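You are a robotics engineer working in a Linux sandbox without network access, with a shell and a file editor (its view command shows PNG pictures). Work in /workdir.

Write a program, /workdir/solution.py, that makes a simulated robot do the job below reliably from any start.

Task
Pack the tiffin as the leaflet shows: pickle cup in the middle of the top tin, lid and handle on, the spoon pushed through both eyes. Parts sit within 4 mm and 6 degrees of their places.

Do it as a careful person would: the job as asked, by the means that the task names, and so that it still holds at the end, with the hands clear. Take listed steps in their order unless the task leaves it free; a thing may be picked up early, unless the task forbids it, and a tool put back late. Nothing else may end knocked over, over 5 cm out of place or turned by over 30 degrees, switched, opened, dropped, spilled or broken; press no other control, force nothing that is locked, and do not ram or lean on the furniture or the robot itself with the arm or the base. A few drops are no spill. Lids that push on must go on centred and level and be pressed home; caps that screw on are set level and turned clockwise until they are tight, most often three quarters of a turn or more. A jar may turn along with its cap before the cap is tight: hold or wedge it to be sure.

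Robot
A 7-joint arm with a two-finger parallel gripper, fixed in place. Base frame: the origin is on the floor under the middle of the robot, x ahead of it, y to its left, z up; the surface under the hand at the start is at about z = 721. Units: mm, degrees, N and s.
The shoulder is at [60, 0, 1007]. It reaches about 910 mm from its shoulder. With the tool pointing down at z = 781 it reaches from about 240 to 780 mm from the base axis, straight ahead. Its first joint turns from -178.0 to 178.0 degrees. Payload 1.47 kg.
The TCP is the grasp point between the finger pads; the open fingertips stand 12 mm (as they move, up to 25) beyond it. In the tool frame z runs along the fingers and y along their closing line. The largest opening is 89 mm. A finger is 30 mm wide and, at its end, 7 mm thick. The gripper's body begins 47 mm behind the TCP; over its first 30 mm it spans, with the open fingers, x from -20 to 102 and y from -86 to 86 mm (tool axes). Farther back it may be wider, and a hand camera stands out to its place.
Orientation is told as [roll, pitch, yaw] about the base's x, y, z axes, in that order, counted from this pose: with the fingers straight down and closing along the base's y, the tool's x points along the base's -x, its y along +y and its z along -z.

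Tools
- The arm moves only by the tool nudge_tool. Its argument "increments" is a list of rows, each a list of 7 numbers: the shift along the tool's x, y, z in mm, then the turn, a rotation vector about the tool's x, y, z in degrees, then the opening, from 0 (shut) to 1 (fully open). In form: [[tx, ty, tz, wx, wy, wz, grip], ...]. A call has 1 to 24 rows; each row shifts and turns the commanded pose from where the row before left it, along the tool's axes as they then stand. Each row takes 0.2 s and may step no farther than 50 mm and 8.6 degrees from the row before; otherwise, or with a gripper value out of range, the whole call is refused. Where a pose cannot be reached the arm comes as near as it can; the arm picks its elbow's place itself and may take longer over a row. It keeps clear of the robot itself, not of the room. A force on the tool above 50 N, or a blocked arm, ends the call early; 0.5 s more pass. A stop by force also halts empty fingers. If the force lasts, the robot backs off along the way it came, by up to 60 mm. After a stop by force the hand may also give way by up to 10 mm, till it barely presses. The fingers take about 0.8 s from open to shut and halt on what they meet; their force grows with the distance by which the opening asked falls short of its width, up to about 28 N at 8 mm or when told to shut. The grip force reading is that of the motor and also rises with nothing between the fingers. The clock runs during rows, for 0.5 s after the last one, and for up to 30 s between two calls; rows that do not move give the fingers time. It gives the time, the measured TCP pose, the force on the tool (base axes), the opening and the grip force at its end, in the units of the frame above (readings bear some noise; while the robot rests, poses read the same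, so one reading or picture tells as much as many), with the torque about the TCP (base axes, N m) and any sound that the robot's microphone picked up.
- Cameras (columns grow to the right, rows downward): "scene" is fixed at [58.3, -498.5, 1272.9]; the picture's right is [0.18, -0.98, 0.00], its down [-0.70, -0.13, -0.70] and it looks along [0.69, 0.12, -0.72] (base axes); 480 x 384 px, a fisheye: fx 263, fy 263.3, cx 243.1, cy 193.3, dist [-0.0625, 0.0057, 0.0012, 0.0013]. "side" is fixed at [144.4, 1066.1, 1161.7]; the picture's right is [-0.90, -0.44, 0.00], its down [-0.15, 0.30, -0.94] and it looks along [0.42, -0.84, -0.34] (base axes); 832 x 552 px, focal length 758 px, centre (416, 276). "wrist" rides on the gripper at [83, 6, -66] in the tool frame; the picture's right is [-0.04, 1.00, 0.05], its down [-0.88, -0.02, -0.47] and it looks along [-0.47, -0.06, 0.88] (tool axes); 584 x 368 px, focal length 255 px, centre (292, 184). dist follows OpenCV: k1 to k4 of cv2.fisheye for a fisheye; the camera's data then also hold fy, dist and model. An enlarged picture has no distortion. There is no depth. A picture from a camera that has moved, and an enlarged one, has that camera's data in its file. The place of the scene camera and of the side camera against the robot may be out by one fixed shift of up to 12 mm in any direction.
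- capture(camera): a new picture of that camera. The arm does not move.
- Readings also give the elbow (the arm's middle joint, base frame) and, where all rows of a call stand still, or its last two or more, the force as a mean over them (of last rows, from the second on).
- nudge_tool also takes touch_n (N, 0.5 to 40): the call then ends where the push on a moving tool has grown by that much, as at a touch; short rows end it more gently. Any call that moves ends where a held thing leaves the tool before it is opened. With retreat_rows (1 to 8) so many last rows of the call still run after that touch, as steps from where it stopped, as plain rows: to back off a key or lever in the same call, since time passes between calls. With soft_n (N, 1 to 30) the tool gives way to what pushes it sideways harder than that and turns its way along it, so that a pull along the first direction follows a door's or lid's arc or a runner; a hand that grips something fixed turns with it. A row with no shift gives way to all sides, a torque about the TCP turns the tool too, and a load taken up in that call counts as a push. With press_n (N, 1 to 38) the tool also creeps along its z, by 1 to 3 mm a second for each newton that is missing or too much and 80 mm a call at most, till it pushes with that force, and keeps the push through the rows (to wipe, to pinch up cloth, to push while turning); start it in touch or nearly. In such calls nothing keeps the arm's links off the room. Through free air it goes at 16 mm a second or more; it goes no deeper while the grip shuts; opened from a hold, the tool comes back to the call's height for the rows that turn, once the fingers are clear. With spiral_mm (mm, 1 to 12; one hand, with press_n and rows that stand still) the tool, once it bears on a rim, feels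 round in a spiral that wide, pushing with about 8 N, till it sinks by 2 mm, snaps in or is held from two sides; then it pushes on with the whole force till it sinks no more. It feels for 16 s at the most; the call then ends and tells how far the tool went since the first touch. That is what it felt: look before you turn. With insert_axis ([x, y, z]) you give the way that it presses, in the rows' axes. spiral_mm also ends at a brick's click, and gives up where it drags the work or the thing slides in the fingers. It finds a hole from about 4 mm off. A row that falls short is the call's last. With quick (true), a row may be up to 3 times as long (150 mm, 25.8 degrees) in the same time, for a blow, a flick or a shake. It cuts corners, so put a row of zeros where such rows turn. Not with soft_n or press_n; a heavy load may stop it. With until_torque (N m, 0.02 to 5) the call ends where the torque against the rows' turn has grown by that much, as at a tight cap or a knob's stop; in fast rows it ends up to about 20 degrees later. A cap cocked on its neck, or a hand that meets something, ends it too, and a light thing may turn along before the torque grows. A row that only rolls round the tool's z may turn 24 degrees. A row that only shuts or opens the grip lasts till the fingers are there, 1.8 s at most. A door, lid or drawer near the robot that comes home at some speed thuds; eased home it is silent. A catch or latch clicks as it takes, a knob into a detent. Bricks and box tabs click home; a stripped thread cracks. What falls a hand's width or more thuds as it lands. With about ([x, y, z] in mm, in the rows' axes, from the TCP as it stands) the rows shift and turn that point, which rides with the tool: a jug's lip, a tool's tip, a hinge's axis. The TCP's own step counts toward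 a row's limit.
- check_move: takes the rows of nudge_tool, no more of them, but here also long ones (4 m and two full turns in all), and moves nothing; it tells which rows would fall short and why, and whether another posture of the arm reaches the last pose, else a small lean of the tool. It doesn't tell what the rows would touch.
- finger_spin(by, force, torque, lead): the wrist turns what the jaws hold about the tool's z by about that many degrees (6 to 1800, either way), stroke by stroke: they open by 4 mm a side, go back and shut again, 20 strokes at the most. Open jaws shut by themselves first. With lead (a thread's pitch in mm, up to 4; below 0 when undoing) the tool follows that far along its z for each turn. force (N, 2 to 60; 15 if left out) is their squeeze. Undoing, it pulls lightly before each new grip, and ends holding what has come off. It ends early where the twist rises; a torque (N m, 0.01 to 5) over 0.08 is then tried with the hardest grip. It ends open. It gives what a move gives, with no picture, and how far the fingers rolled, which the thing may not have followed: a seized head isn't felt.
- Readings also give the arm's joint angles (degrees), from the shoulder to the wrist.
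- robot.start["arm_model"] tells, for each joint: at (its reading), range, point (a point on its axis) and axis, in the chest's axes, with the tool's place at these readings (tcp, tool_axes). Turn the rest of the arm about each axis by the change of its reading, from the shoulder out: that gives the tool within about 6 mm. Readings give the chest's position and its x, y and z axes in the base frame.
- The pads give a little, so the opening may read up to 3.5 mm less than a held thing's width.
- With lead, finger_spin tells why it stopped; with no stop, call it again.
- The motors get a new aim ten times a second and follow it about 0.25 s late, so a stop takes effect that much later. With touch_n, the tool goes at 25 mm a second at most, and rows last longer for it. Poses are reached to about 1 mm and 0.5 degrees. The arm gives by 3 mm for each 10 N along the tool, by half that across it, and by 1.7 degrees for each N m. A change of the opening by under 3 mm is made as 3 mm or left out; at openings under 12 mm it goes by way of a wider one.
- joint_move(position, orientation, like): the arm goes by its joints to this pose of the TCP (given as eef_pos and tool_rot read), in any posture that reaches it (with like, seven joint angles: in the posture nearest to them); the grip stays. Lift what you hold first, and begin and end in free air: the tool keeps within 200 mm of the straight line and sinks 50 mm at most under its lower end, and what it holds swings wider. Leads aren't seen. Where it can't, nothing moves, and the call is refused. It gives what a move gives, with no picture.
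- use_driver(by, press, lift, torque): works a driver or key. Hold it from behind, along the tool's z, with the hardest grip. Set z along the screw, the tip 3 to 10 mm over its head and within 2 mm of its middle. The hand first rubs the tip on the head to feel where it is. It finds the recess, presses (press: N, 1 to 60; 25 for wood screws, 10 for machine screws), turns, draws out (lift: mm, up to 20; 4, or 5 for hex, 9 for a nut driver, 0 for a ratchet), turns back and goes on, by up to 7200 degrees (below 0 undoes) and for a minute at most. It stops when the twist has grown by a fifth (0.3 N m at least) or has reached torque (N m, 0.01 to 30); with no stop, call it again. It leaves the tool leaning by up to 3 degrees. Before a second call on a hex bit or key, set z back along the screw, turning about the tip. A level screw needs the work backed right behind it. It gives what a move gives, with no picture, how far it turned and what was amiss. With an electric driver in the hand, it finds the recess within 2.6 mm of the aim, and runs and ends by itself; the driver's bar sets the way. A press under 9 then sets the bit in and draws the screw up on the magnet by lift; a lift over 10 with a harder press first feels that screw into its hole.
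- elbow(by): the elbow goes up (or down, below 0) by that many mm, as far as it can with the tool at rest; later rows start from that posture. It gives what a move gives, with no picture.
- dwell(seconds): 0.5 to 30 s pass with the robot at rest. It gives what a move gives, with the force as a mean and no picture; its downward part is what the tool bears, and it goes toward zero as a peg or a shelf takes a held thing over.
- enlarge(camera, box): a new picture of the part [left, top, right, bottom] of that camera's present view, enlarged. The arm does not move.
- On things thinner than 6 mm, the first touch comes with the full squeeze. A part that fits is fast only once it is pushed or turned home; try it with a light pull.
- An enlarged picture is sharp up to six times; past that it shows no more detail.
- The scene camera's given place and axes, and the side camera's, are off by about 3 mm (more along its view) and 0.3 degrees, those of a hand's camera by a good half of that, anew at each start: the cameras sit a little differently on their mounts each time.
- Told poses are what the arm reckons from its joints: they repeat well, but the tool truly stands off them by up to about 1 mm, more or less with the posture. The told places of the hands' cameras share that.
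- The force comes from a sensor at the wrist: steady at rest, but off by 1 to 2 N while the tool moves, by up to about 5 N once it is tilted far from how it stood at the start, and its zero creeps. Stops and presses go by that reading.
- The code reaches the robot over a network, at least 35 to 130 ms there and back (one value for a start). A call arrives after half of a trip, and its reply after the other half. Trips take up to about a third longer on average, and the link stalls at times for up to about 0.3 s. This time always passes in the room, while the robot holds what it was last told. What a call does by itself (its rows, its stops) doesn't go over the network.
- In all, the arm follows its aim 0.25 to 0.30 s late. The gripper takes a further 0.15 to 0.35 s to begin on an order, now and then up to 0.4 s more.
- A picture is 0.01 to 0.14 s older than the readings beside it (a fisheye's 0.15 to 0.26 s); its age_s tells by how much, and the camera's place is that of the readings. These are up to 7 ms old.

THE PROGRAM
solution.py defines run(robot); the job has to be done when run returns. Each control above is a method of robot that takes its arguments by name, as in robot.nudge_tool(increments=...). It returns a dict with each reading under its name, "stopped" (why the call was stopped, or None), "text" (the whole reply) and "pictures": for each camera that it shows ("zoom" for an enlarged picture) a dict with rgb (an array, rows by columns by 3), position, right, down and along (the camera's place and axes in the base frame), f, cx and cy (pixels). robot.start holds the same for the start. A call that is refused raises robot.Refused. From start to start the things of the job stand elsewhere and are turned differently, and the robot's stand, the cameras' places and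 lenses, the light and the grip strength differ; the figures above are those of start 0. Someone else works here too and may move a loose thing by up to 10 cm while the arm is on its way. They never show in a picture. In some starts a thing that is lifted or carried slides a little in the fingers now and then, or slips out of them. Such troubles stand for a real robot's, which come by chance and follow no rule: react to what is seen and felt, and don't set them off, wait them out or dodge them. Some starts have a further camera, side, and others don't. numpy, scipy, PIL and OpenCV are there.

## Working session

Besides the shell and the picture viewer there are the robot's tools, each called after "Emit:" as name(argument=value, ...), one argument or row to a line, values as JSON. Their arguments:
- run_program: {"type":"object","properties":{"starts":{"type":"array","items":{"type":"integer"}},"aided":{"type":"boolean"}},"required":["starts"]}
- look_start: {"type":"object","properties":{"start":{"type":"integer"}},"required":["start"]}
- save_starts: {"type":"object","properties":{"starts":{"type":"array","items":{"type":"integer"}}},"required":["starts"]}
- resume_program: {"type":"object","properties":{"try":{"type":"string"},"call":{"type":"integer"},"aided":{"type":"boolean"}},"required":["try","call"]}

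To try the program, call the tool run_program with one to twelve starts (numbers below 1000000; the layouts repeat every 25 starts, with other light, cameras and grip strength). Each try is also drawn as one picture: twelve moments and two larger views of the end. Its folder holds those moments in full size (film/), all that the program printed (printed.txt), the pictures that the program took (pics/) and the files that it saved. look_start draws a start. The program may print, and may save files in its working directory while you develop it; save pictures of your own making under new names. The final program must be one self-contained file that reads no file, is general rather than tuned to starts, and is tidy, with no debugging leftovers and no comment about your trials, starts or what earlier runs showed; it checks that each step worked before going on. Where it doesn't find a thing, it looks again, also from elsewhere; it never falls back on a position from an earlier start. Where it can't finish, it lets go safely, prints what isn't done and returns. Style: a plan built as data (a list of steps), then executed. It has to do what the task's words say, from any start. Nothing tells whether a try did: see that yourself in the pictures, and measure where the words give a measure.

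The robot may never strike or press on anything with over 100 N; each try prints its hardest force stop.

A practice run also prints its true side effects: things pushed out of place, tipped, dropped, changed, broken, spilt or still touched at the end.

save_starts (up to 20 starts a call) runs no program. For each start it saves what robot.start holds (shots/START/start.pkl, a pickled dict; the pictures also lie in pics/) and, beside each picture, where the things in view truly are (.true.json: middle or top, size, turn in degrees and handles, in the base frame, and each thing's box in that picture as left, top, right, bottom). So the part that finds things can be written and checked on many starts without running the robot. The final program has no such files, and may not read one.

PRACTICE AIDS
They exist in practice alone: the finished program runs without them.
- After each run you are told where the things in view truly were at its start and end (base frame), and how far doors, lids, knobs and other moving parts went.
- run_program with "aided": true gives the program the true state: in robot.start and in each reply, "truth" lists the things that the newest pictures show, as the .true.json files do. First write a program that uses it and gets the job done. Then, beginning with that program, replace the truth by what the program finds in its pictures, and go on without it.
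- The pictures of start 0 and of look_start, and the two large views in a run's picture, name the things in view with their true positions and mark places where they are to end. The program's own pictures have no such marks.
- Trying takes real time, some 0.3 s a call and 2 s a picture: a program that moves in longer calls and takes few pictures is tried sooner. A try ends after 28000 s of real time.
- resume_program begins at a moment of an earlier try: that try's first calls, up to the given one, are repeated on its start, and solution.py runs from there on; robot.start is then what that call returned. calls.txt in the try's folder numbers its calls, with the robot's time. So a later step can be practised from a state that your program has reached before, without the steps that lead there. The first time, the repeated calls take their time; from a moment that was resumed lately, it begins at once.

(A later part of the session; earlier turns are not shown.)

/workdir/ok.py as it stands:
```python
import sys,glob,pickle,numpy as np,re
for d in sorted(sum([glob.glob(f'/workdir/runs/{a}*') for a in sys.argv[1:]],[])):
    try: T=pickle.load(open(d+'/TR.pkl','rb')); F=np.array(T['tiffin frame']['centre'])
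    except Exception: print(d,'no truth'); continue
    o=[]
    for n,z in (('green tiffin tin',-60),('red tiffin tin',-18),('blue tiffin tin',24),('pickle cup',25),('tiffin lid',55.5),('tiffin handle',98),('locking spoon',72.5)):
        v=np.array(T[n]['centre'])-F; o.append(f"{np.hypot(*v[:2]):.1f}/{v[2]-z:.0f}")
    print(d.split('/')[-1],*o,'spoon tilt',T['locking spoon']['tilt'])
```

Emit:
run_program(
  starts=[212,213,214,215,216,217,218,219,220,221,222,223],
  aided=true,
)

```text
start 212: the program ran to its end; ended at 1143 s after 897 calls; force stops 0; side effects: none; picture: runs/045_start212/film.png
truly, at the start (base frame, mm): tiffin frame middle [448.0, 530.0, 804.0], turned -103.0 degrees; green tiffin tin middle [495.0, 729.0, 740.0], turned 6.0 degrees; red tiffin tin middle [300.0, 685.0, 740.0], turned -98.0 degrees; blue tiffin tin middle [498.0, 370.0, 740.0], turned 75.0 degrees; pickle cup middle [354.0, 491.0, 729.0], turned 170.0 degrees; tiffin lid middle [347.0, 339.0, 729.0], turned -32.0 degrees; tiffin handle middle [384.0, 614.0, 745.0], turned 12.0 degrees; locking spoon middle [200.0, 506.0, 730.0], turned -85.0 degrees; spoon rest middle [214.0, 496.0, 725.0], turned -50.0 degrees
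truly, at the end (base frame, mm): tiffin frame middle [448.0, 530.0, 804.0], turned -103.0 degrees; green tiffin tin middle [449.0, 530.0, 744.0], turned 21.0 degrees; red tiffin tin middle [449.0, 531.0, 786.0], turned -152.0 degrees; blue tiffin tin middle [449.0, 531.0, 828.0], turned 141.0 degrees; pickle cup middle [448.0, 530.0, 829.0], turned 47.0 degrees; tiffin lid middle [449.0, 531.0, 859.0], turned -25.0 degrees; tiffin handle middle [448.0, 530.0, 902.0], turned 77.0 degrees; locking spoon middle [444.0, 510.0, 877.0], turned -102.0 degrees; spoon rest middle [214.0, 496.0, 725.0], turned -50.0 degrees; leaflet middle [696.0, 583.0, 849.0], turned -94.0 degrees
The tiffin is packed.

start 213: the program ran to its end; ended at 1446 s after 1100 calls; force stops 0; side effects: none; picture: runs/045_start213/film.png
truly, at the start (base frame, mm): tiffin frame middle [614.0, 394.0, 809.0], turned -90.0 degrees; green tiffin tin middle [599.0, 599.0, 745.0], turned 120.0 degrees; red tiffin tin middle [601.0, 237.0, 745.0], turned 28.0 degrees; blue tiffin tin middle [457.0, 609.0, 745.0], turned -106.0 degrees; pickle cup middle [328.0, 456.0, 734.0], turned -97.0 degrees; tiffin lid middle [361.0, 217.0, 734.0], turned 15.0 degrees; tiffin handle middle [479.0, 437.0, 750.0], turned 90.0 degrees; locking spoon middle [396.0, 420.0, 735.0], turned -86.0 degrees; spoon rest middle [382.0, 404.0, 730.0], turned -131.0 degrees
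truly, at the end (base frame, mm): tiffin frame middle [614.0, 394.0, 809.0], turned -90.0 degrees; green tiffin tin middle [614.0, 394.0, 749.0], turned 54.0 degrees; red tiffin tin middle [615.0, 395.0, 791.0], turned 7.0 degrees; blue tiffin tin middle [615.0, 395.0, 833.0], turned -146.0 degrees; pickle cup middle [615.0, 394.0, 834.0], turned -67.0 degrees; tiffin lid middle [615.0, 395.0, 864.0], turned 45.0 degrees; tiffin handle middle [614.0, 395.0, 907.0], turned 90.0 degrees; locking spoon middle [614.0, 374.0, 882.0], turned -91.0 degrees; leaflet middle [828.0, 449.0, 854.0], turned -100.0 degrees; spoon rest middle [382.0, 404.0, 730.0], turned -131.0 degrees
green tin into the frame, attempt 1: stopped in row 20: the held thing left the tool; the commanded pose is now the measured one
green tin into the frame, attempt 2: stopped in row 6: the held thing left the tool; the commanded pose is now the measured one
spoon through both eyes, attempt 1: stopped in row 5: the held thing left the tool; the commanded pose is now the measured one
spoon through both eyes, attempt 2: the spoon catches on its way through the eyes
spoon through both eyes, attempt 3: stopped in row 8: the held thing left the tool; the commanded pose is now the measured one
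The tiffin is packed.

start 214: the program ran to its end; ended at 1130 s after 888 calls; force stops 0; side effects: none; picture: runs/045_start214/film.png
truly, at the start (base frame, mm): tiffin frame middle [538.0, 312.0, 823.0], turned -98.0 degrees; green tiffin tin middle [554.0, 153.0, 759.0], turned 98.0 degrees; red tiffin tin middle [395.0, 463.0, 759.0], turned -168.0 degrees; blue tiffin tin middle [583.0, 505.0, 759.0], turned 98.0 degrees; pickle cup middle [466.0, 384.0, 748.0], turned 40.0 degrees; tiffin lid middle [373.0, 139.0, 748.0], turned -21.0 degrees; tiffin handle middle [383.0, 269.0, 764.0], turned -72.0 degrees; locking spoon middle [288.0, 368.0, 740.0], turned -98.0 degrees; spoon rest middle [290.0, 361.0, 744.0], turned -66.0 degrees; stirring spoon middle [338.0, 633.0, 801.0], turned -72.0 degrees; leaflet middle [781.0, 383.0, 867.0], turned -85.0 degrees; green pot lid middle [473.0, 638.0, 748.0], turned 59.0 degrees; white pot lid middle [571.0, 629.0, 748.0], turned -20.0 degrees; spoon block middle [321.0, 682.0, 753.0], turned -72.0 degrees
truly, at the end (base frame, mm): tiffin frame middle [539.0, 312.0, 823.0], turned -98.0 degrees; green tiffin tin middle [540.0, 312.0, 763.0], turned 170.0 degrees; red tiffin tin middle [540.0, 313.0, 805.0], turned -155.0 degrees; blue tiffin tin middle [540.0, 313.0, 847.0], turned 180.0 degrees; pickle cup middle [539.0, 313.0, 848.0], turned -48.0 degrees; tiffin lid middle [540.0, 313.0, 878.0], turned 2.0 degrees; tiffin handle middle [539.0, 312.0, 921.0], turned -99.0 degrees; locking spoon middle [537.0, 292.0, 895.0], turned -98.0 degrees; leaflet middle [781.0, 383.0, 867.0], turned -85.0 degrees; spoon rest middle [290.0, 361.0, 744.0], turned -66.0 degrees
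spoon off its rest, attempt 1: the fingers do not get down beside the spoon
The tiffin is packed.

start 215: the program ran to its end; ended at 1916 s after 1465 calls; force stops 0; side effects: none; picture: runs/045_start215/film.png
truly, at the start (base frame, mm): tiffin frame middle [568.0, 373.0, 820.0], turned -85.0 degrees; green tiffin tin middle [614.0, 548.0, 756.0], turned -46.0 degrees; red tiffin tin middle [633.0, 210.0, 756.0], turned 30.0 degrees; blue tiffin tin middle [470.0, 615.0, 756.0], turned 134.0 degrees; pickle cup middle [326.0, 409.0, 745.0], turned -112.0 degrees; tiffin lid middle [370.0, 232.0, 745.0], turned -26.0 degrees; tiffin handle middle [450.0, 364.0, 761.0], turned -87.0 degrees; locking spoon middle [389.0, 415.0, 750.0], turned -89.0 degrees; spoon rest middle [391.0, 404.0, 741.0], turned -86.0 degrees
truly, at the end (base frame, mm): tiffin frame middle [569.0, 373.0, 820.0], turned -85.0 degrees; green tiffin tin middle [570.0, 374.0, 760.0], turned -72.0 degrees; red tiffin tin middle [569.0, 374.0, 802.0], turned 121.0 degrees; blue tiffin tin middle [570.0, 375.0, 844.0], turned -167.0 degrees; pickle cup middle [570.0, 374.0, 845.0], turned -47.0 degrees; tiffin lid middle [570.0, 375.0, 875.0], turned 9.0 degrees; tiffin handle middle [569.0, 372.0, 918.0], turned -85.0 degrees; locking spoon middle [572.0, 353.0, 893.0], turned -85.0 degrees; leaflet middle [838.0, 382.0, 865.0], turned -82.0 degrees; spoon rest middle [387.0, 403.0, 741.0], turned -81.0 degrees
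blue tin onto the red one, attempt 1: stopped in row 18: the held thing left the tool; the commanded pose is now the measured one
spoon off its rest, attempt 1: stopped in row 6: the held thing left the tool; the commanded pose is now the measured one
spoon off its rest, attempt 2: stopped in row 4: the held thing left the tool; the commanded pose is now the measured one
spoon off its rest, attempt 3: stopped in row 14: the held thing left the tool; the commanded pose is now the measured one
spoon off its rest, attempt 4: the fingers do not get down beside the spoon
spoon off its rest, attempt 5: the fingers do not get down beside the spoon
spoon off its rest, attempt 6: the fingers do not get down beside the spoon
spoon through both eyes, attempt 1: stopped in row 8: the held thing left the tool; the commanded pose is now the measured one
spoon through both eyes, attempt 2: the fingers do not get down beside the spoon
spoon through both eyes, attempt 3: the fingers do not get down beside the spoon
spoon through both eyes, attempt 4: the fingers do not get down beside the spoon
spoon through both eyes, attempt 5: the fingers do not get down beside the spoon
spoon through both eyes, attempt 6: stopped in row 7: the held thing left the tool; the commanded pose is now the measured one
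The tiffin is packed.

start 216: the program ran to its end; ended at 753 s after 896 calls; force stops 0; side effects: none; picture: runs/045_start216/film.png
truly, at the start (base frame, mm): tiffin frame middle [454.0, 404.0, 807.0], turned -23.0 degrees; green tiffin tin middle [199.0, 452.0, 743.0], turned -70.0 degrees; red tiffin tin middle [336.0, 573.0, 743.0], turned 29.0 degrees; blue tiffin tin middle [562.0, 303.0, 743.0], turned -60.0 degrees; pickle cup middle [279.0, 638.0, 732.0], turned -19.0 degrees; tiffin lid middle [430.0, 174.0, 732.0], turned -29.0 degrees; tiffin handle middle [372.0, 363.0, 748.0], turned -52.0 degrees; locking spoon middle [293.0, 327.0, 737.0], turned -47.0 degrees; spoon rest middle [296.0, 324.0, 728.0], turned -47.0 degrees
truly, at the end (base frame, mm): tiffin frame middle [454.0, 404.0, 807.0], turned -23.0 degrees; green tiffin tin middle [321.0, 438.0, 745.0], turned -102.0 degrees; red tiffin tin middle [336.0, 573.0, 743.0], turned 29.0 degrees; blue tiffin tin middle [562.0, 303.0, 743.0], turned -60.0 degrees; pickle cup middle [279.0, 638.0, 732.0], turned -19.0 degrees; tiffin lid middle [430.0, 174.0, 732.0], turned -29.0 degrees; tiffin handle middle [375.0, 361.0, 748.0], turned -52.0 degrees; locking spoon middle [293.0, 327.0, 737.0], turned -47.0 degrees; spoon rest middle [296.0, 324.0, 728.0], turned -47.0 degrees
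green tin into the frame, attempt 1: stopped in row 13: the held thing left the tool; the commanded pose is now the measured one
green tin into the frame, attempt 2: the green tin does not stay in one place
green tin into the frame, attempt 3: the green tin is not to be seen
green tin into the frame, attempt 4: the green tin does not stay in one place
green tin into the frame, attempt 5: the green tin does not stay in one place
green tin into the frame, attempt 6: the green tin does not stay in one place
green tin into the frame, attempt 7: the green tin does not stay in one place
green tin into the frame, attempt 8: the green tin does not stay in one place
Not done: green tin into the frame; red tin onto the green one; blue tin onto the red one; pickle cup into the middle of the blue tin; lid on, pressed home; handle over both posts; spoon off its rest; spoon through both eyes; spoon pushed home

start 217: the program ran to its end; ended at 1103 s after 843 calls; force stops 0; side effects: none; picture: runs/045_start217/film.png
truly, at the start (base frame, mm): tiffin frame middle [645.0, 196.0, 805.0], turned -21.0 degrees; green tiffin tin middle [636.0, 22.0, 741.0], turned -18.0 degrees; red tiffin tin middle [653.0, 319.0, 741.0], turned 27.0 degrees; blue tiffin tin middle [465.0, 320.0, 741.0], turned 14.0 degrees; pickle cup middle [449.0, 451.0, 730.0], turned 11.0 degrees; tiffin lid middle [481.0, -50.0, 730.0], turned -61.0 degrees; tiffin handle middle [481.0, 113.0, 746.0], turned -94.0 degrees; locking spoon middle [389.0, 132.0, 723.0], turned -104.0 degrees; stirring spoon middle [365.0, 465.0, 783.0], turned -92.0 degrees; stirring spoon middle [367.0, 509.0, 783.0], turned -92.0 degrees; carrier handle middle [368.0, 563.0, 794.0], turned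 -2.0 degrees; spoon block middle [366.0, 517.0, 735.0], turned -92.0 degrees
truly, at the end (base frame, mm): tiffin frame middle [645.0, 196.0, 805.0], turned -21.0 degrees; green tiffin tin middle [645.0, 195.0, 745.0], turned -28.0 degrees; red tiffin tin middle [646.0, 196.0, 787.0], turned -24.0 degrees; blue tiffin tin middle [645.0, 196.0, 829.0], turned -36.0 degrees; pickle cup middle [645.0, 195.0, 830.0], turned 0.0 degrees; tiffin lid middle [645.0, 195.0, 860.0], turned -50.0 degrees; tiffin handle middle [645.0, 195.0, 903.0], turned 159.0 degrees; locking spoon middle [626.0, 203.0, 878.0], turned 158.0 degrees; stirring spoon middle [365.0, 465.0, 783.0], turned -92.0 degrees; spoon rest middle [384.0, 130.0, 726.0], turned -64.0 degrees; stirring spoon middle [367.0, 509.0, 783.0], turned -92.0 degrees; green pot lid middle [522.0, 491.0, 730.0], turned 63.0 degrees; carrier handle middle [368.0, 563.0, 794.0], turned -2.0 degrees; spoon block middle [366.0, 517.0, 735.0], turned -92.0 degrees; white pot lid middle [634.0, 506.0, 730.0], turned -47.0 degrees; leaflet middle [859.0, 210.0, 850.0], turned -88.0 degrees
The tiffin is packed.

start 218: the program did not end by itself; ended at 52 s after 85 calls; force stops 0; side effects: none; picture: runs/045_start218/film.png
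truly, at the start (base frame, mm): tiffin frame middle [601.0, 397.0, 808.0], turned -5.0 degrees; green tiffin tin middle [360.0, 610.0, 744.0], turned 169.0 degrees; red tiffin tin middle [591.0, 257.0, 744.0], turned 49.0 degrees; blue tiffin tin middle [564.0, 596.0, 744.0], turned -147.0 degrees; pickle cup middle [336.0, 394.0, 733.0], turned -58.0 degrees; tiffin lid middle [397.0, 249.0, 733.0], turned 25.0 degrees; tiffin handle middle [460.0, 458.0, 749.0], turned -98.0 degrees; locking spoon middle [403.0, 443.0, 738.0], turned -84.0 degrees; spoon rest middle [392.0, 433.0, 729.0], turned -80.0 degrees
truly, at the end (base frame, mm): tiffin frame middle [601.0, 397.0, 808.0], turned -5.0 degrees; green tiffin tin middle [360.0, 610.0, 744.0], turned 169.0 degrees; red tiffin tin middle [591.0, 257.0, 744.0], turned 49.0 degrees; blue tiffin tin middle [564.0, 596.0, 744.0], turned -147.0 degrees; pickle cup middle [336.0, 394.0, 733.0], turned -58.0 degrees; tiffin lid middle [397.0, 249.0, 733.0], turned 25.0 degrees; tiffin handle middle [460.0, 458.0, 749.0], turned -98.0 degrees; locking spoon middle [403.0, 443.0, 738.0], turned -84.0 degrees; spoon rest middle [392.0, 433.0, 729.0], turned -80.0 degrees

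start 219: the program ran to its end; ended at 1316 s after 1012 calls; force stops 0; side effects: none; picture: runs/045_start219/film.png
truly, at the start (base frame, mm): tiffin frame middle [585.0, 331.0, 816.0], turned 5.0 degrees; green tiffin tin middle [457.0, 506.0, 752.0], turned -49.0 degrees; red tiffin tin middle [573.0, 123.0, 752.0], turned -155.0 degrees; blue tiffin tin middle [633.0, 481.0, 752.0], turned -13.0 degrees; pickle cup middle [481.0, 243.0, 741.0], turned -66.0 degrees; tiffin lid middle [377.0, 146.0, 742.0], turned 101.0 degrees; tiffin handle middle [466.0, 360.0, 757.0], turned -146.0 degrees; locking spoon middle [328.0, 334.0, 735.0], turned -87.0 degrees; spoon rest middle [341.0, 323.0, 737.0], turned -38.0 degrees
truly, at the end (base frame, mm): tiffin frame middle [585.0, 331.0, 816.0], turned 5.0 degrees; green tiffin tin middle [585.0, 331.0, 756.0], turned -83.0 degrees; red tiffin tin middle [585.0, 331.0, 798.0], turned -159.0 degrees; blue tiffin tin middle [585.0, 331.0, 840.0], turned -99.0 degrees; pickle cup middle [585.0, 331.0, 841.0], turned 61.0 degrees; tiffin lid middle [584.0, 331.0, 872.0], turned 103.0 degrees; tiffin handle middle [584.0, 331.0, 914.0], turned -176.0 degrees; locking spoon middle [564.0, 329.0, 889.0], turned -176.0 degrees; spoon rest middle [341.0, 324.0, 737.0], turned -38.0 degrees; stirring spoon middle [420.0, 651.0, 794.0], turned -77.0 degrees; leaflet middle [809.0, 282.0, 861.0], turned -99.0 degrees; stirring spoon middle [410.0, 694.0, 794.0], turned -77.0 degrees
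lid on, pressed home, attempt 1: stopped in row 6: the held thing left the tool; the commanded pose is now the measured one
spoon off its rest, attempt 1: the fingers do not get down beside the spoon
spoon through both eyes, attempt 1: stopped in row 6: the held thing left the tool; the commanded pose is now the measured one
The tiffin is packed.

start 220: the program ran to its end; ended at 1165 s after 886 calls; force stops 0; side effects: none; picture: runs/045_start220/film.png
truly, at the start (base frame, mm): tiffin frame middle [542.0, 365.0, 806.0], turned 128.0 degrees; green tiffin tin middle [546.0, 183.0, 742.0], turned -157.0 degrees; red tiffin tin middle [511.0, 552.0, 742.0], turned 50.0 degrees; blue tiffin tin middle [334.0, 548.0, 742.0], turned 0.0 degrees; pickle cup middle [262.0, 427.0, 731.0], turned -53.0 degrees; tiffin lid middle [334.0, 188.0, 731.0], turned 89.0 degrees; tiffin handle middle [403.0, 338.0, 747.0], turned -75.0 degrees; locking spoon middle [313.0, 373.0, 723.0], turned -89.0 degrees; spoon rest middle [316.0, 356.0, 727.0], turned -52.0 degrees; leaflet middle [767.0, 354.0, 850.0], turned -90.0 degrees
truly, at the end (base frame, mm): tiffin frame middle [542.0, 365.0, 806.0], turned 128.0 degrees; green tiffin tin middle [543.0, 365.0, 746.0], turned 142.0 degrees; red tiffin tin middle [542.0, 366.0, 788.0], turned 89.0 degrees; blue tiffin tin middle [543.0, 365.0, 830.0], turned 47.0 degrees; pickle cup middle [542.0, 365.0, 831.0], turned 55.0 degrees; tiffin lid middle [543.0, 365.0, 861.0], turned 26.0 degrees; tiffin handle middle [542.0, 364.0, 904.0], turned 128.0 degrees; locking spoon middle [530.0, 381.0, 878.0], turned 127.0 degrees; stirring spoon middle [314.0, 696.0, 784.0], turned -64.0 degrees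; spoon rest middle [316.0, 356.0, 727.0], turned -52.0 degrees; green pot lid middle [453.0, 692.0, 731.0], turned 37.0 degrees; stirring spoon middle [294.0, 736.0, 784.0], turned -64.0 degrees; white pot lid middle [539.0, 706.0, 731.0], turned -8.0 degrees; spacer sleeve middle [379.0, 736.0, 735.0], turned 25.0 degrees; leaflet middle [767.0, 354.0, 850.0], turned -90.0 degrees; carrier handle middle [270.0, 784.0, 794.0], turned 26.0 degrees
spoon off its rest, attempt 1: the fingers do not get down beside the spoon
The tiffin is packed.

start 221: the program ran to its end; ended at 1174 s after 923 calls; force stops 0; side effects: none; picture: runs/045_start221/film.png
truly, at the start (base frame, mm): tiffin frame middle [509.0, 307.0, 805.0], turned -94.0 degrees; green tiffin tin middle [379.0, 511.0, 741.0], turned -18.0 degrees; red tiffin tin middle [425.0, 125.0, 741.0], turned 8.0 degrees; blue tiffin tin middle [537.0, 436.0, 741.0], turned -7.0 degrees; pickle cup middle [511.0, 565.0, 730.0], turned -34.0 degrees; tiffin lid middle [311.0, 134.0, 730.0], turned 72.0 degrees; tiffin handle middle [410.0, 286.0, 746.0], turned -95.0 degrees; locking spoon middle [335.0, 317.0, 735.0], turned -101.0 degrees; spoon rest middle [326.0, 305.0, 726.0], turned -86.0 degrees; stirring spoon middle [353.0, 631.0, 783.0], turned -80.0 degrees
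truly, at the end (base frame, mm): tiffin frame middle [509.0, 307.0, 805.0], turned -94.0 degrees; green tiffin tin middle [510.0, 307.0, 745.0], turned 21.0 degrees; red tiffin tin middle [510.0, 308.0, 787.0], turned 73.0 degrees; blue tiffin tin middle [509.0, 307.0, 829.0], turned 8.0 degrees; pickle cup middle [509.0, 307.0, 830.0], turned 42.0 degrees; tiffin lid middle [509.0, 307.0, 860.0], turned 137.0 degrees; tiffin handle middle [509.0, 306.0, 903.0], turned -94.0 degrees; locking spoon middle [507.0, 287.0, 878.0], turned -94.0 degrees; spoon rest middle [326.0, 305.0, 726.0], turned -86.0 degrees; leaflet middle [773.0, 359.0, 850.0], turned -91.0 degrees
green tin into the frame, attempt 1: stopped in row 9: the held thing left the tool; the commanded pose is now the measured one
handle over both posts, attempt 1: the handle has slid in the fingers
The tiffin is packed.

start 222: the program ran to its end; ended at 1171 s after 890 calls; force stops 0; side effects: none; picture: runs/045_start222/film.png
truly, at the start (base frame, mm): tiffin frame middle [514.0, 450.0, 814.0], turned -90.0 degrees; green tiffin tin middle [335.0, 700.0, 750.0], turned 2.0 degrees; red tiffin tin middle [558.0, 316.0, 750.0], turned -93.0 degrees; blue tiffin tin middle [530.0, 636.0, 750.0], turned -43.0 degrees; pickle cup middle [383.0, 567.0, 739.0], turned 15.0 degrees; tiffin lid middle [259.0, 325.0, 739.0], turned -17.0 degrees; tiffin handle middle [397.0, 413.0, 755.0], turned -102.0 degrees; locking spoon middle [323.0, 522.0, 741.0], turned -95.0 degrees; spoon rest middle [307.0, 505.0, 735.0], turned -118.0 degrees
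truly, at the end (base frame, mm): tiffin frame middle [497.0, 498.0, 814.0], turned -90.0 degrees; green tiffin tin middle [497.0, 499.0, 754.0], turned -70.0 degrees; red tiffin tin middle [497.0, 499.0, 796.0], turned -65.0 degrees; blue tiffin tin middle [497.0, 498.0, 838.0], turned -50.0 degrees; pickle cup middle [497.0, 498.0, 839.0], turned -94.0 degrees; tiffin lid middle [497.0, 498.0, 869.0], turned -5.0 degrees; tiffin handle middle [497.0, 498.0, 912.0], turned 90.0 degrees; locking spoon middle [497.0, 478.0, 887.0], turned -90.0 degrees; leaflet middle [747.0, 484.0, 859.0], turned -87.0 degrees; spoon rest middle [307.0, 505.0, 735.0], turned -118.0 degrees
The tiffin is packed.

start 223: the program ran to its end; ended at 1241 s after 958 calls; force stops 0; side effects: none; picture: runs/045_start223/film.png
truly, at the start (base frame, mm): tiffin frame middle [495.0, 393.0, 805.0], turned -73.0 degrees; green tiffin tin middle [509.0, 597.0, 741.0], turned -179.0 degrees; red tiffin tin middle [296.0, 548.0, 741.0], turned 10.0 degrees; blue tiffin tin middle [524.0, 259.0, 741.0], turned -77.0 degrees; pickle cup middle [391.0, 442.0, 730.0], turned 7.0 degrees; tiffin lid middle [390.0, 188.0, 731.0], turned 99.0 degrees; tiffin handle middle [347.0, 321.0, 746.0], turned -96.0 degrees; locking spoon middle [281.0, 273.0, 735.0], turned -98.0 degrees; spoon rest middle [280.0, 260.0, 726.0], turned -98.0 degrees
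truly, at the end (base frame, mm): tiffin frame middle [494.0, 394.0, 805.0], turned -73.0 degrees; green tiffin tin middle [495.0, 394.0, 745.0], turned 151.0 degrees; red tiffin tin middle [495.0, 394.0, 787.0], turned 42.0 degrees; blue tiffin tin middle [495.0, 394.0, 829.0], turned 12.0 degrees; pickle cup middle [495.0, 393.0, 830.0], turned -22.0 degrees; tiffin lid middle [495.0, 394.0, 861.0], turned 147.0 degrees; tiffin handle middle [494.0, 394.0, 903.0], turned -72.0 degrees; locking spoon middle [500.0, 374.0, 878.0], turned -73.0 degrees; leaflet middle [716.0, 382.0, 850.0], turned -86.0 degrees; spoon rest middle [280.0, 260.0, 726.0], turned -98.0 degrees
handle over both posts, attempt 1: stopped in row 15: the held thing left the tool; the commanded pose is now the measured one
handle over both posts, attempt 2: found the toppled handle instead of the handle
The tiffin is packed.
```

```bash
cd /workdir && python3 ok.py 045; ./sm 045
```

```text
045_start212 1.0/0 1.4/0 1.4/0 0.0/0 1.4/-0 0.0/0 20.4/0 spoon tilt 0
045_start213 0.0/0 1.4/0 1.4/0 1.0/0 1.4/-0 1.0/0 20.0/0 spoon tilt 0
045_start214 1.0/0 1.4/0 1.4/0 1.0/0 1.4/-0 0.0/0 20.1/-0 spoon tilt 0
045_start215 1.4/0 1.0/0 2.2/0 1.4/0 2.2/-0 1.0/0 20.2/0 spoon tilt 0
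045_start216 137.3/-2 206.1/-46 147.9/-88 292.2/-100 231.2/-130 89.9/-157 178.5/-142 spoon tilt 0
045_start217 1.0/0 1.0/0 0.0/0 1.0/0 1.0/-0 1.0/0 20.2/0 spoon tilt 0
/workdir/runs/045_start218 no truth
045_start219 0.0/0 0.0/0 0.0/0 0.0/0 1.0/0 1.0/0 21.1/0 spoon tilt 0
045_start220 1.0/0 1.0/0 1.0/0 0.0/0 1.0/-0 1.0/0 20.0/-0 spoon tilt 0
045_start221 1.0/0 1.4/0 0.0/0 0.0/0 0.0/-0 1.0/0 20.1/0 spoon tilt 0
045_start222 1.0/0 1.0/0 0.0/0 0.0/0 0.0/-0 0.0/0 20.0/0 spoon tilt 0
045_start223 1.0/0 1.0/0 1.0/0 1.4/0 1.0/0 0.0/0 20.9/0 spoon tilt 0
== 045_start212
[98 97s] pick green tin cost 46.61 (0, 47.5, 45) [ 62.46 840.63 770.2 2.46 -1.84 -42.96] 626.09
[122 129s] put aside green tin 84.62 [281.25 531.25 715.79] 108
[391 495s] pick cup cost 21.26 (0, 0, 20) [ 59.24 571. 745.68 -140.76 -5.06 -6.2 ] 469.87
[565 722s] pick handle cost 31.35 (0, 0, 50.0) [ 62.39 692.55 769.98 50.76 -27.88 -22.77] 541.12
contacts: 9
== 045_start213
[98 102s] pick green tin cost 25.74 (0, 47.5, 45) [ 45.42 773.11 776.69 -144.58 -12.75 -17.93] 627.4
[123 143s] SOUND heard: thud
[123 143s] TROUBLE stopped in row 20: the held thing left the tool; the commanded pose is now the measured one
[124 144s] LOST green tin 0.0 [587.43 500.17 924.9 ]
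[140 157s] SOUGHT green tin [588.61 523.52 720.51] err [ 0.6 -1.5 -0.5] 0.0 tilt 0
[163 192s] TROUBLE stopped in row 6: the held thing left the tool; the commanded pose is now the measured one
[164 193s] LOST green tin 0.0 [589.45 524.71 740.01]
[186 214s] SOUGHT green tin [606.77 530.95 720.68] err [ 0.8 -1.1 -0.3] -0.0 tilt 0
[782 1028s] TROUBLE stopped in row 5: the held thing left the tool; the commanded pose is now the measured one
[783 1029s] LOST spoon 0.0 [488.5 328.43 745.18]
[795 1040s] SOUGHT spoon [488.36 327.99 727.64] err [-0.6 -0.5 3.6] 0.1 tilt 1
[878 1155s] TROUBLE the spoon catches on its way through the eyes
[887 1170s] TROUBLE stopped in row 8: the held thing left the tool; the commanded pose is now the measured one
[888 1172s] LOST spoon 0.0 [488.5 326.35 768.5 ]
contacts: 10
== 045_start214
[342 427s] pick cup cost 21.29 (0, 0, 20) [ 43.49 558.68 764.94 -126.51 -6.43 -4.76] 463.18
[626 789s] TROUBLE the fingers do not get down beside the spoon
contacts: 9
== 045_start215
[98 104s] pick green tin cost 24.14 (0, 47.5, 45) [ 42.81 738. 787.11 -127.19 -17.53 -13.3 ] 611.51
[290 377s] SOUND heard: thud
[290 377s] TROUBLE stopped in row 18: the held thing left the tool; the commanded pose is now the measured one
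[291 379s] LOST blue tin 0.0 [502.55 510.61 879.11]
[303 386s] SOUGHT blue tin [501.42 522.73 731.07] err [-0.6 -0.3 -0.9] -0.0 tilt 0
[330 429s] SLID blue tin 0.9 [ -0.14 0.25 -14.17 0.5 0.12 0.01] err [ 0. 0.2 -0.1] 0.0 tilt 1 f26.jpg
[562 735s] pick handle cost 37.23 (0, 0, 50.0) [ 42.8 530.9 785.59 -49.79 27.49 -23.24] 379.6
[673 876s] TROUBLE stopped in row 6: the held thing left the tool; the commanded pose is now the measured one
[674 878s] LOST spoon 0.0 [389.5 381.04 772.88]
[686 888s] SOUGHT spoon [392.28 379.89 752.73] err [-0.7 0.3 0.1] -0.4 tilt 0
[731 948s] TROUBLE stopped in row 4: the held thing left the tool; the commanded pose is now the measured one
[732 949s] LOST spoon 0.0 [466.73 500.84 793.6 ]
[744 960s] SOUGHT spoon [465.56 501.38 737.29] err [-0.4 -0.1 2.3] -0.2 tilt 1
[785 1018s] SOUND heard: thud
contacts: 8
== 045_start216
[122 138s] TROUBLE stopped in row 13: the held thing left the tool; the commanded pose is now the measured one
[123 139s] LOST green tin 0.0 [299.7 463.28 821.47]
[145 154s] SOUGHT green tin [318.93 439.81 719.89] err [-2.1 1.8 -1.1] 0.0 tilt 3
[177 186s] SOUGHT green tin [319.05 439.88 720.18] err [-2. 1.9 -0.8] 0.0 tilt 3
[204 204s] SOUGHT green tin [318.7 440.08 719.93] err [-2.3 2.1 -1.1] 0.0 tilt 3
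[236 235s] SOUGHT green tin [318.87 439.91 719.83] err [-2.1 1.9 -1.2] 0.0 tilt 3
[265 265s] SOUGHT green tin [320.11 439.25 720.22] err [-0.9 1.3 -0.8] 0.0 tilt 3
[265 265s] TROUBLE the green tin does not stay in one place
[298 297s] SOUGHT green tin [318.95 440.01 719.97] err [-2. 2. -1.] 0.0 tilt 3
[325 316s] TROUBLE the green tin is not to be seen
[353 335s] SOUGHT green tin [318.63 439.93 719.88] err [-2.4 1.9 -1.1] 0.0 tilt 3
[385 366s] SOUGHT green tin [318.97 439.76 720.07] err [-2. 1.8 -0.9] 0.0 tilt 3
[412 384s] SOUGHT green tin [318.86 439.82 720. ] err [-2.1 1.8 -1. ] 0.0 tilt 3
[439 403s] SOUGHT green tin [319.09 439.82 720.01] err [-1.9 1.8 -1. ] 0.0 tilt 3
contacts: 0
== 045_start217
contacts: 8
== 045_start218
contacts: 0
== 045_start219
[119 122s] SOUGHT green tin [370.65 533.1 728.43] err [-0.4 0.1 0.4] 0.0 tilt 0
[474 611s] TROUBLE stopped in row 6: the held thing left the tool; the commanded pose is now the measured one
[475 613s] LOST lid 0.0 [376.83 146.25 748.05]
[487 622s] SOUGHT lid [376.55 145.76 727.94] err [-0.4 -0.2 -0.6] 0.0 tilt 0
[684 875s] TROUBLE the fingers do not get down beside the spoon
[791 1023s] TROUBLE stopped in row 6: the held thing left the tool; the commanded pose is now the measured one
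[792 1024s] LOST spoon 0.0 [441.18 373.57 839.19]
[812 1052s] SOUGHT spoon [442.73 374.32 733.37] err [-0.7 -0.1 1.4] -0.0 tilt 1
contacts: 8
== 045_start220
[624 813s] TROUBLE the fingers do not get down beside the spoon
contacts: 8
== 045_start221
[123 134s] TROUBLE stopped in row 9: the held thing left the tool; the commanded pose is now the measured one
[124 135s] LOST green tin 0.0 [400.48 467.77 809.1 ]
[141 146s] SOUGHT green tin [397.51 483.76 716.53] err [ 0.5 -0.2 -0.5] 0.0 tilt 0
[560 702s] pick handle cost 63.96 (0, 0, 50.0) [ 38.94 449.63 770.45 -46.38 31.13 -29.66] 290.65
[584 734s] SLID handle 1.0 [ 5.92 0.71 -20.82 0.46 2.42 0.3 ] err [-0.1 -0.4 0.1] -0.4 tilt 0 f48.jpg
[590 744s] TROUBLE the handle has slid in the fingers
[591 745s] pick handle cost 63.45 (0, 0, 50.0) [ 38.87 449.1 770.45 -46.38 31.13 -29.67] 290.13
contacts: 9
== 045_start222
[107 108s] SOUGHT frame [497. 496.52 726.69] err [-0. -1.5 0.7] -0.3 tilt 0
[221 257s] SOUGHT red tin [557.78 314.08 725.71] err [-0.2 -1.9 -0.3] 0.0 tilt 0
[303 369s] pick blue tin cost 20.34 (0, 47.5, 45) [ 56.89 783.2 777.22 -3.11 1.19 -21.97] 621.02
contacts: 8
== 045_start223
[542 680s] SOUND heard: thud
[542 680s] TROUBLE stopped in row 15: the held thing left the tool; the commanded pose is now the measured one
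[543 682s] LOST handle 0.0 [399.91 356.95 881.51]
[555 689s] SOUGHT toppled handle [368.38 368.46 718.7 ] err [25.4 -4.5 18.7] 179.9 tilt 100
[555 689s] TROUBLE found the toppled handle instead of the handle
[579 726s] put aside toppled handle 36.38 [426.25 538.75 717.45] 7
[627 812s] SOUGHT handle [425.56 540.19 717.36] err [-1.4 0.2 0.4] -0.1 tilt 0
contacts: 9
```

```bash
cd /workdir && ls -la runs/045_start218 | head -20; cat runs/045_start218/printed.txt; cat runs/045_start218/log.txt | cut -c1-150; tail -3 runs/045_start218/calls.txt | cut -c1-200; free -m; df -h . | tail -1; du -sh runs
```

```text
total 1512
drwxr-xr-x   4 agent agent    4096 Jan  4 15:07 .
drwxr-xr-x 130 agent agent    4096 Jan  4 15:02 ..
-rw-r--r--   1 agent agent    1588 Jan  1  1970 calls.txt
drwxr-xr-x   2 agent agent    4096 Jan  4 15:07 film
-rw-r--r--   1 agent agent 1430565 Jan  1  1970 film.png
-rw-r--r--   1 agent agent       0 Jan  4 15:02 fits.pkl
-rw-r--r--   1 agent agent    1046 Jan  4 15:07 log.txt
drwxr-xr-x   2 agent agent    4096 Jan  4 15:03 pics
-rw-r--r--   1 agent agent       0 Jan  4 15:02 printed.txt
-rw-r--r--   1 agent agent   89870 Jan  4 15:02 solution.py
[1 0s] STEP find the parts
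[2 2s]   UNWIND [32.1, -2.4, 0.2, 101.8, 0.0, 80.5, -147.5]
[85 52s]   camera [-1.2   0.05  0.36  0.15 -0.13  0.12] table 719.89
[85 52s]     search lid 0.82 0.9 [397.74 249.45 719.71] True
[85 52s]     search frame 0.81 0.28 [397.38 249.67 719.75] True
[85 52s]     search frame 0.81 0.23 [397.93 249.26 719.53] True
[85 52s]     search frame 0.81 0.27 [397.68 249.38 719.59] True
[85 52s]     search frame 0.81 0.23 [397.89 249.3  719.6 ] True
[85 52s]     search frame 0.69 0.73 [601.92 396.73 720.38] True
[85 52s]     search frame 0.69 0.42 [601.83 396.89 720.25] True
[85 52s]     search frame 0.69 0.4 [602.15 396.61 720.22] True
[85 52s]     search frame 0.69 0.41 [601.87 396.93 720.01] True
[85 52s]     search cup 0.47 0.89 [337.43 394.77 719.51] True
[85 52s]     search handle 0.57 0.88 [460.89 458.07 719.79] True
[85 52s]     search spoon 0.82 0.95 [407.48 408.55 740.33] True
[85 52s]     search spoon 0.64 0.95 [407.48 408.55 740.33] True
[85 52s]     search spoon 0.5 0.75 [395.6  531.   739.96] True
83 51.9 s enlarge
84 52.0 s enlarge
85 52.0 s enlarge
               total        used        free      shared  buff/cache   available
Mem:            3984         399        3192          13         646        3585
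Swap:              0           0           0
/dev/vda        252G   10G   72G  13% /
8.3G	runs
```

```bash
cd /workdir && sed -n '/STEP spoon off/,$p' runs/045_start215/log.txt | grep -E "pick|take: short|TROUB|track spoon|put aside|hold2|SOUGHT" | sed 's/  */ /g' | cut -c1-135
```

```text
[642 833s] pick spoon cost 0.51 (24, 0, 0) [ 50.87 520.6 768.72 -39.79 0.09 0.35] 446.22
[655 844s] track spoon 1.0 [ 0.44 0.17 0.8 0.37 -0.06 0.04] err [-1.1 -0.3 0.2] -0.3 tilt 0 f54.jpg
[661 858s] track spoon 0.93 [ 0.89 -0.38 0. 0. 0. -0.05] err [-0.7 0.6 0.2] -0.4 tilt 0 f55.jpg
[671 872s] take: short by -0.23
[673 876s] TROUBLE stopped in row 6: the held thing left the tool; the commanded pose is now the measured one
[686 888s] SOUGHT spoon [392.28 379.89 752.73] err [-0.7 0.3 0.1] -0.4 tilt 0
[696 897s] pick spoon cost 0.49 (24, 0, 0) [ 50.71 521.76 769.53 -43.92 0.08 0.14] 446.45
[709 908s] track spoon 1.0 [-0.18 0.41 -0.57 0.55 -0.22 0.04] err [-1.1 0. -0.4] -0.3 tilt 0 f56.jpg
[715 922s] track spoon 0.99 [-0.11 -0.33 0. -0. 0. -0.02] err [-0.8 -0. -0.4] -0.3 tilt 0 f57.jpg
[725 936s] take: short by -0.74
[727 940s] put aside spoon 37.67 [466.25 501.25 736.13] 35
[731 948s] TROUBLE stopped in row 4: the held thing left the tool; the commanded pose is now the measured one
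[744 960s] SOUGHT spoon [465.56 501.38 737.29] err [-0.4 -0.1 2.3] -0.2 tilt 1
[754 969s] pick spoon cost 0.76 (24, 0, 0) [ 52.35 664.06 753.56 -37.46 -0.73 1.07] 592.72
[767 979s] track spoon 0.99 [-0.05 -0.01 -0.86 0.35 -0.03 0.13] err [-0.4 -0.2 1.4] -0.1 tilt 1 f58.jpg
[773 994s] track spoon 0.98 [ 0.17 -0.21 0. -0. -0. -0.05] err [-0.2 0. 1.4] -0.1 tilt 1 f59.jpg
[781 1005s] take: short by 4.69
[783 1009s] put aside spoon 49.61 [506.25 261.25 736.13] 11
[785 1018s] TROUBLE stopped in row 14: the held thing left the tool; the commanded pose is now the measured one
[806 1048s] SOUGHT spoon [503.33 262.41 736.68] err [-0.1 0.6 1.7] -0.3 tilt 1
[816 1056s] pick spoon cost 2.66 (100, 0, 0) [ 21.7 569.28 752.88 52.97 0.15 0.4 ] 495.05
[829 1069s] track spoon 1.0 [ 0.29 0.13 -0.19 -0.42 0.89 0.02] err [0.3 0.6 1.5] -0.3 tilt 1 f61.jpg
[835 1084s] track spoon 0.99 [-0.45 0.22 0. -0. 0. -0.05] err [-0. 1. 1.5] -0.3 tilt 1 f62.jpg
[842 1094s] take: short by 7.57
[842 1094s] TROUBLE the fingers do not get down beside the spoon
[854 1105s] pick spoon cost 8.91 (76, 0, 0) [ 23.7 555.56 751.66 55. 0.65 1.25] 485.01
[867 1118s] track spoon 1.0 [ 0.61 -0.26 0.47 -0.15 -0.03 0.04] err [0.4 0.5 2. ] -0.3 tilt 1 f63.jpg
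[873 1133s] track spoon 1.0 [ 0.38 0.48 0. -0. -0. -0.04] err [1. 0.7 1.9] -0.3 tilt 1 f64.jpg
[881 1144s] take: short by 6.26
[881 1144s] TROUBLE the fingers do not get down beside the spoon
[893 1156s] pick spoon cost 12.34 (50, 0, 0) [ 25.28 545.61 754.47 56.72 17.29 12.33] 528.31
[906 1168s] track spoon 1.0 [-0.41 -0.57 -0.54 0.1 0.05 0.06] err [0.3 0.4 1.4] -0.3 tilt 1 f65.jpg
[912 1183s] track spoon 0.98 [-0.32 0.55 0. -0. 0. -0.01] err [0.3 1.1 1.4] -0.3 tilt 1 f66.jpg
[918 1191s] take: short by 7.8
[918 1191s] TROUBLE the fingers do not get down beside the spoon
[930 1203s] pick spoon cost 17.36 (24, 0, 0) [ 28.32 527.8 752.7 59.57 0.74 1.25] 457.25
[943 1215s] track spoon 0.99 [ 0.37 -0.48 0.41 -0.22 -0.07 0.02] err [0.4 0.4 1.8] -0.2 tilt 1 f67.jpg
[949 1230s] track spoon 1.0 [ 0.28 0.46 0. -0. 0. -0.11] err [0.9 0.7 1.8] -0.3 tilt 1 f68.jpg
[957 1241s] take: short by 4.38
[959 1244s] put aside spoon 36.56 [466.25 501.25 736.13] 17
[996 1304s] pick spoon cost 1.82 (-7, 0, 0) [ 50.49 638.54 755.93 -39.51 2.99 -3.63] 547.29
[1009 1314s] track spoon 0.99 [-0.59 2.15 -0.32 0.37 -0.32 -0.04] err [-0.9 -0.8 0.8] -0.0 tilt 1 f70.jpg
[1015 1329s] track spoon 0.99 [-0.36 -0.47 0. -0. 0. -0.01] err [-0.4 -1.2 0.8] -0.1 tilt 1 f71.jpg
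[1025 1343s] take: short by 2.63
[1029 1347s] hold2 spoon 0.96 [ 0.12 -0.29 -0. -0. 0. 0.53] err [ 0.3 -0.9 -0.1] 0.5 tilt 1 f72.jpg
[1030 1349s] TROUBLE stopped in row 8: the held thing left the tool; the commanded pose is now the measured one
[1054 1387s] SOUGHT spoon [438.59 503.77 732.7 ] err [ -8. -68.5 0.3] 179.8 tilt 180
[1064 1398s] pick spoon cost 2.25 (-7, 0, 0) [ 52.63 622.33 752.23 -31.12 3.58 -5.33] 524.18
[1077 1408s] track spoon 0.97 [ 0.36 -0.11 1. 0.2 -0.11 0.01] err [ -7.9 -68.2 1.3] 179.8 tilt 180 f75.jpg
[1083 1423s] track spoon 0.96 [ 0.38 -0.14 -0. 0. -0. -0.03] err [ -7.7 -67.8 1.3] 179.7 tilt 180 f76.jpg
[1091 1434s] take: short by 5.68
[1091 1434s] TROUBLE the fingers do not get down beside the spoon
[1103 1448s] pick spoon cost 27.29 (-7, 0, 0) [ 52.64 623.1 753.22 -31.08 3.81 -5.32] 524.97
[1116 1458s] track spoon 0.98 [-0.51 0.12 -0.68 0.18 -0.01 0.03] err [ -7.9 -68.3 0.6] 179.8 tilt 180 f78.jpg
[1122 1473s] track spoon 0.96 [ 0.19 -0.19 0. 0. -0. -0.01] err [ -7.7 -68.2 0.6] 179.8 tilt 180 f79.jpg
[1129 1482s] take: short by 6.47
[1129 1482s] TROUBLE the fingers do not get down beside the spoon
[1141 1496s] pick spoon cost 52.3 (-7, 0, 0) [ 52.62 622.89 752.53 -31.12 3.97 -5.23] 525.16
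[1154 1506s] track spoon 0.98 [-0.11 0.21 0.79 0.14 0.03 -0. ] err [ -7.9 -68.3 1.4] 179.8 tilt 180 f81.jpg
[1160 1521s] track spoon 0.96 [ 0.85 -0.11 -0. -0. -0. -0.01] err [ -7.7 -67.4 1.4] 179.8 tilt 180 f82.jpg
[1168 1532s] take: short by 5.97
[1168 1532s] TROUBLE the fingers do not get down beside the spoon
[1180 1546s] pick spoon cost 77.3 (-7, 0, 0) [ 52.66 623.49 753.33 -31.06 4.07 -5.14] 526.14
[1193 1556s] track spoon 0.98 [-1.02 0.06 -0.82 0.1 -0.08 0.03] err [ -7.9 -68.4 0.6] 179.8 tilt 180 f84.jpg
[1199 1571s] track spoon 0.95 [ 0.01 -0.26 0. 0. -0. -0.03] err [ -7.6 -68.4 0.6] 179.8 tilt 180 f85.jpg
[1207 1582s] take: short by 6.91
[1207 1582s] TROUBLE the fingers do not get down beside the spoon
[1219 1596s] pick spoon cost 102.33 (-7, 0, 0) [ 52.59 622.73 752.49 -31.12 4.21 -5.15] 525.38
[1232 1606s] track spoon 0.97 [ 0.34 0.32 0.87 -0.03 0.05 -0.03] err [ -7.9 -68.1 1.5] 179.7 tilt 180 f87.jpg
[1238 1621s] track spoon 0.95 [ 0.51 -0.13 -0. 0. -0. 0.01] err [ -7.7 -67.6 1.5] 179.7 tilt 180 f88.jpg
[1246 1631s] take: short by 5.23
[1250 1635s] hold2 spoon 0.97 [ 0.28 -0.79 0. -0. -0. 0.32] err [ -7.1 -68.1 2.4] -179.9 tilt 180 f89.jpg
[1251 1638s] TROUBLE stopped in row 7: the held thing left the tool; the commanded pose is now the measured one
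[1264 1649s] SOUGHT spoon [418.48 494.34 736.68] err [-0.5 -0.6 1.7] -0.0 tilt 1
[1274 1660s] pick spoon cost 1.62 (-7, 0, 0) [ 53.7 602.96 756.51 -26.28 1.99 -4.02] 509.98
[1287 1671s] track spoon 1.0 [ 0.02 -0.02 -0.11 0.34 -0.36 0.04] err [-0.5 -0.6 1.6] 0.0 tilt 1 f91.jpg
[1293 1686s] track spoon 1.0 [ 0.04 -0.14 -0. 0. -0. -0.01] err [-0.4 -0.6 1.6] 0.0 tilt 1 f92.jpg
[1303 1699s] take: short by 1.65
[1307 1703s] hold2 spoon 0.99 [ 0.2 0.18 0. -0. -0. 0.06] err [-0. -0.1 0.9] 0.1 tilt 1 f93.jpg
[1312 1715s] hold2 spoon 0.89 [-0.04 -0.11 0. -0. 0. 0.04] err [-0.3 -0.5 0. ] 0.2 tilt 1 f94.jpg
```

```bash
cd /workdir && sed -n '/795 1040s/,/888 1172s/p' runs/045_start213/log.txt | grep -v -E "joints|glance|search|lift 0" | sed 's/  */ /g' | cut -c1-135 | (head -12; echo ...; tail -42)
```

```text
[795 1040s] SOUGHT spoon [488.36 327.99 727.64] err [-0.6 -0.5 3.6] 0.1 tilt 1
[805 1051s] track frame 0.82 [0.03 0.06 0.29 0. 0. 0.15] err [-0.1 -0.7 0.6] -0.3 tilt 0 f58.jpg
[805 1051s] posts frame 0.77 [0.01 0.04 0.15 0. 0. 0.05] err [-0.2 -0.7 0.7] -0.2 tilt 0 
[805 1051s] pick spoon cost 2.14 (-7, 0, 0) [ 36.74 534.52 747.59 -53.32 2.91 -2.25] 449.32
[818 1061s] track spoon 1.0 [-0.62 -0.01 -1.93 0.38 -1.43 0.13] err [-0.6 -1.2 1.7] 0.2 tilt 1 f59.jpg
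[824 1076s] track spoon 0.96 [-0.34 -0.24 0. -0. -0. -0.04] err [-0.4 -1.5 1.7] 0.1 tilt 1 f60.jpg
[828 1081s] stride 6.8 [-0.03 -0.3 -1.37] [-0.09 -0.23 0.31]
[829 1082s] stride 5.6 [-0.03 -0.3 -0.17] [-0.06 -0.25 0.44]
[830 1084s] stride 4.4 [ 0.07 -0.3 -0.87] [-0.12 -0.04 -0.06]
[831 1085s] stride 3.2 [-0.73 0.6 -0.77] [-0.05 0.01 -0.08]
[832 1087s] stride 2.0 [-0.13 -0.1 0.03] [-0.41 0.11 0.38]
[833 1088s] stride 0.8 [-0.13 -0. 1.13] [-0.78 -0.24 2.3 ]
...
```

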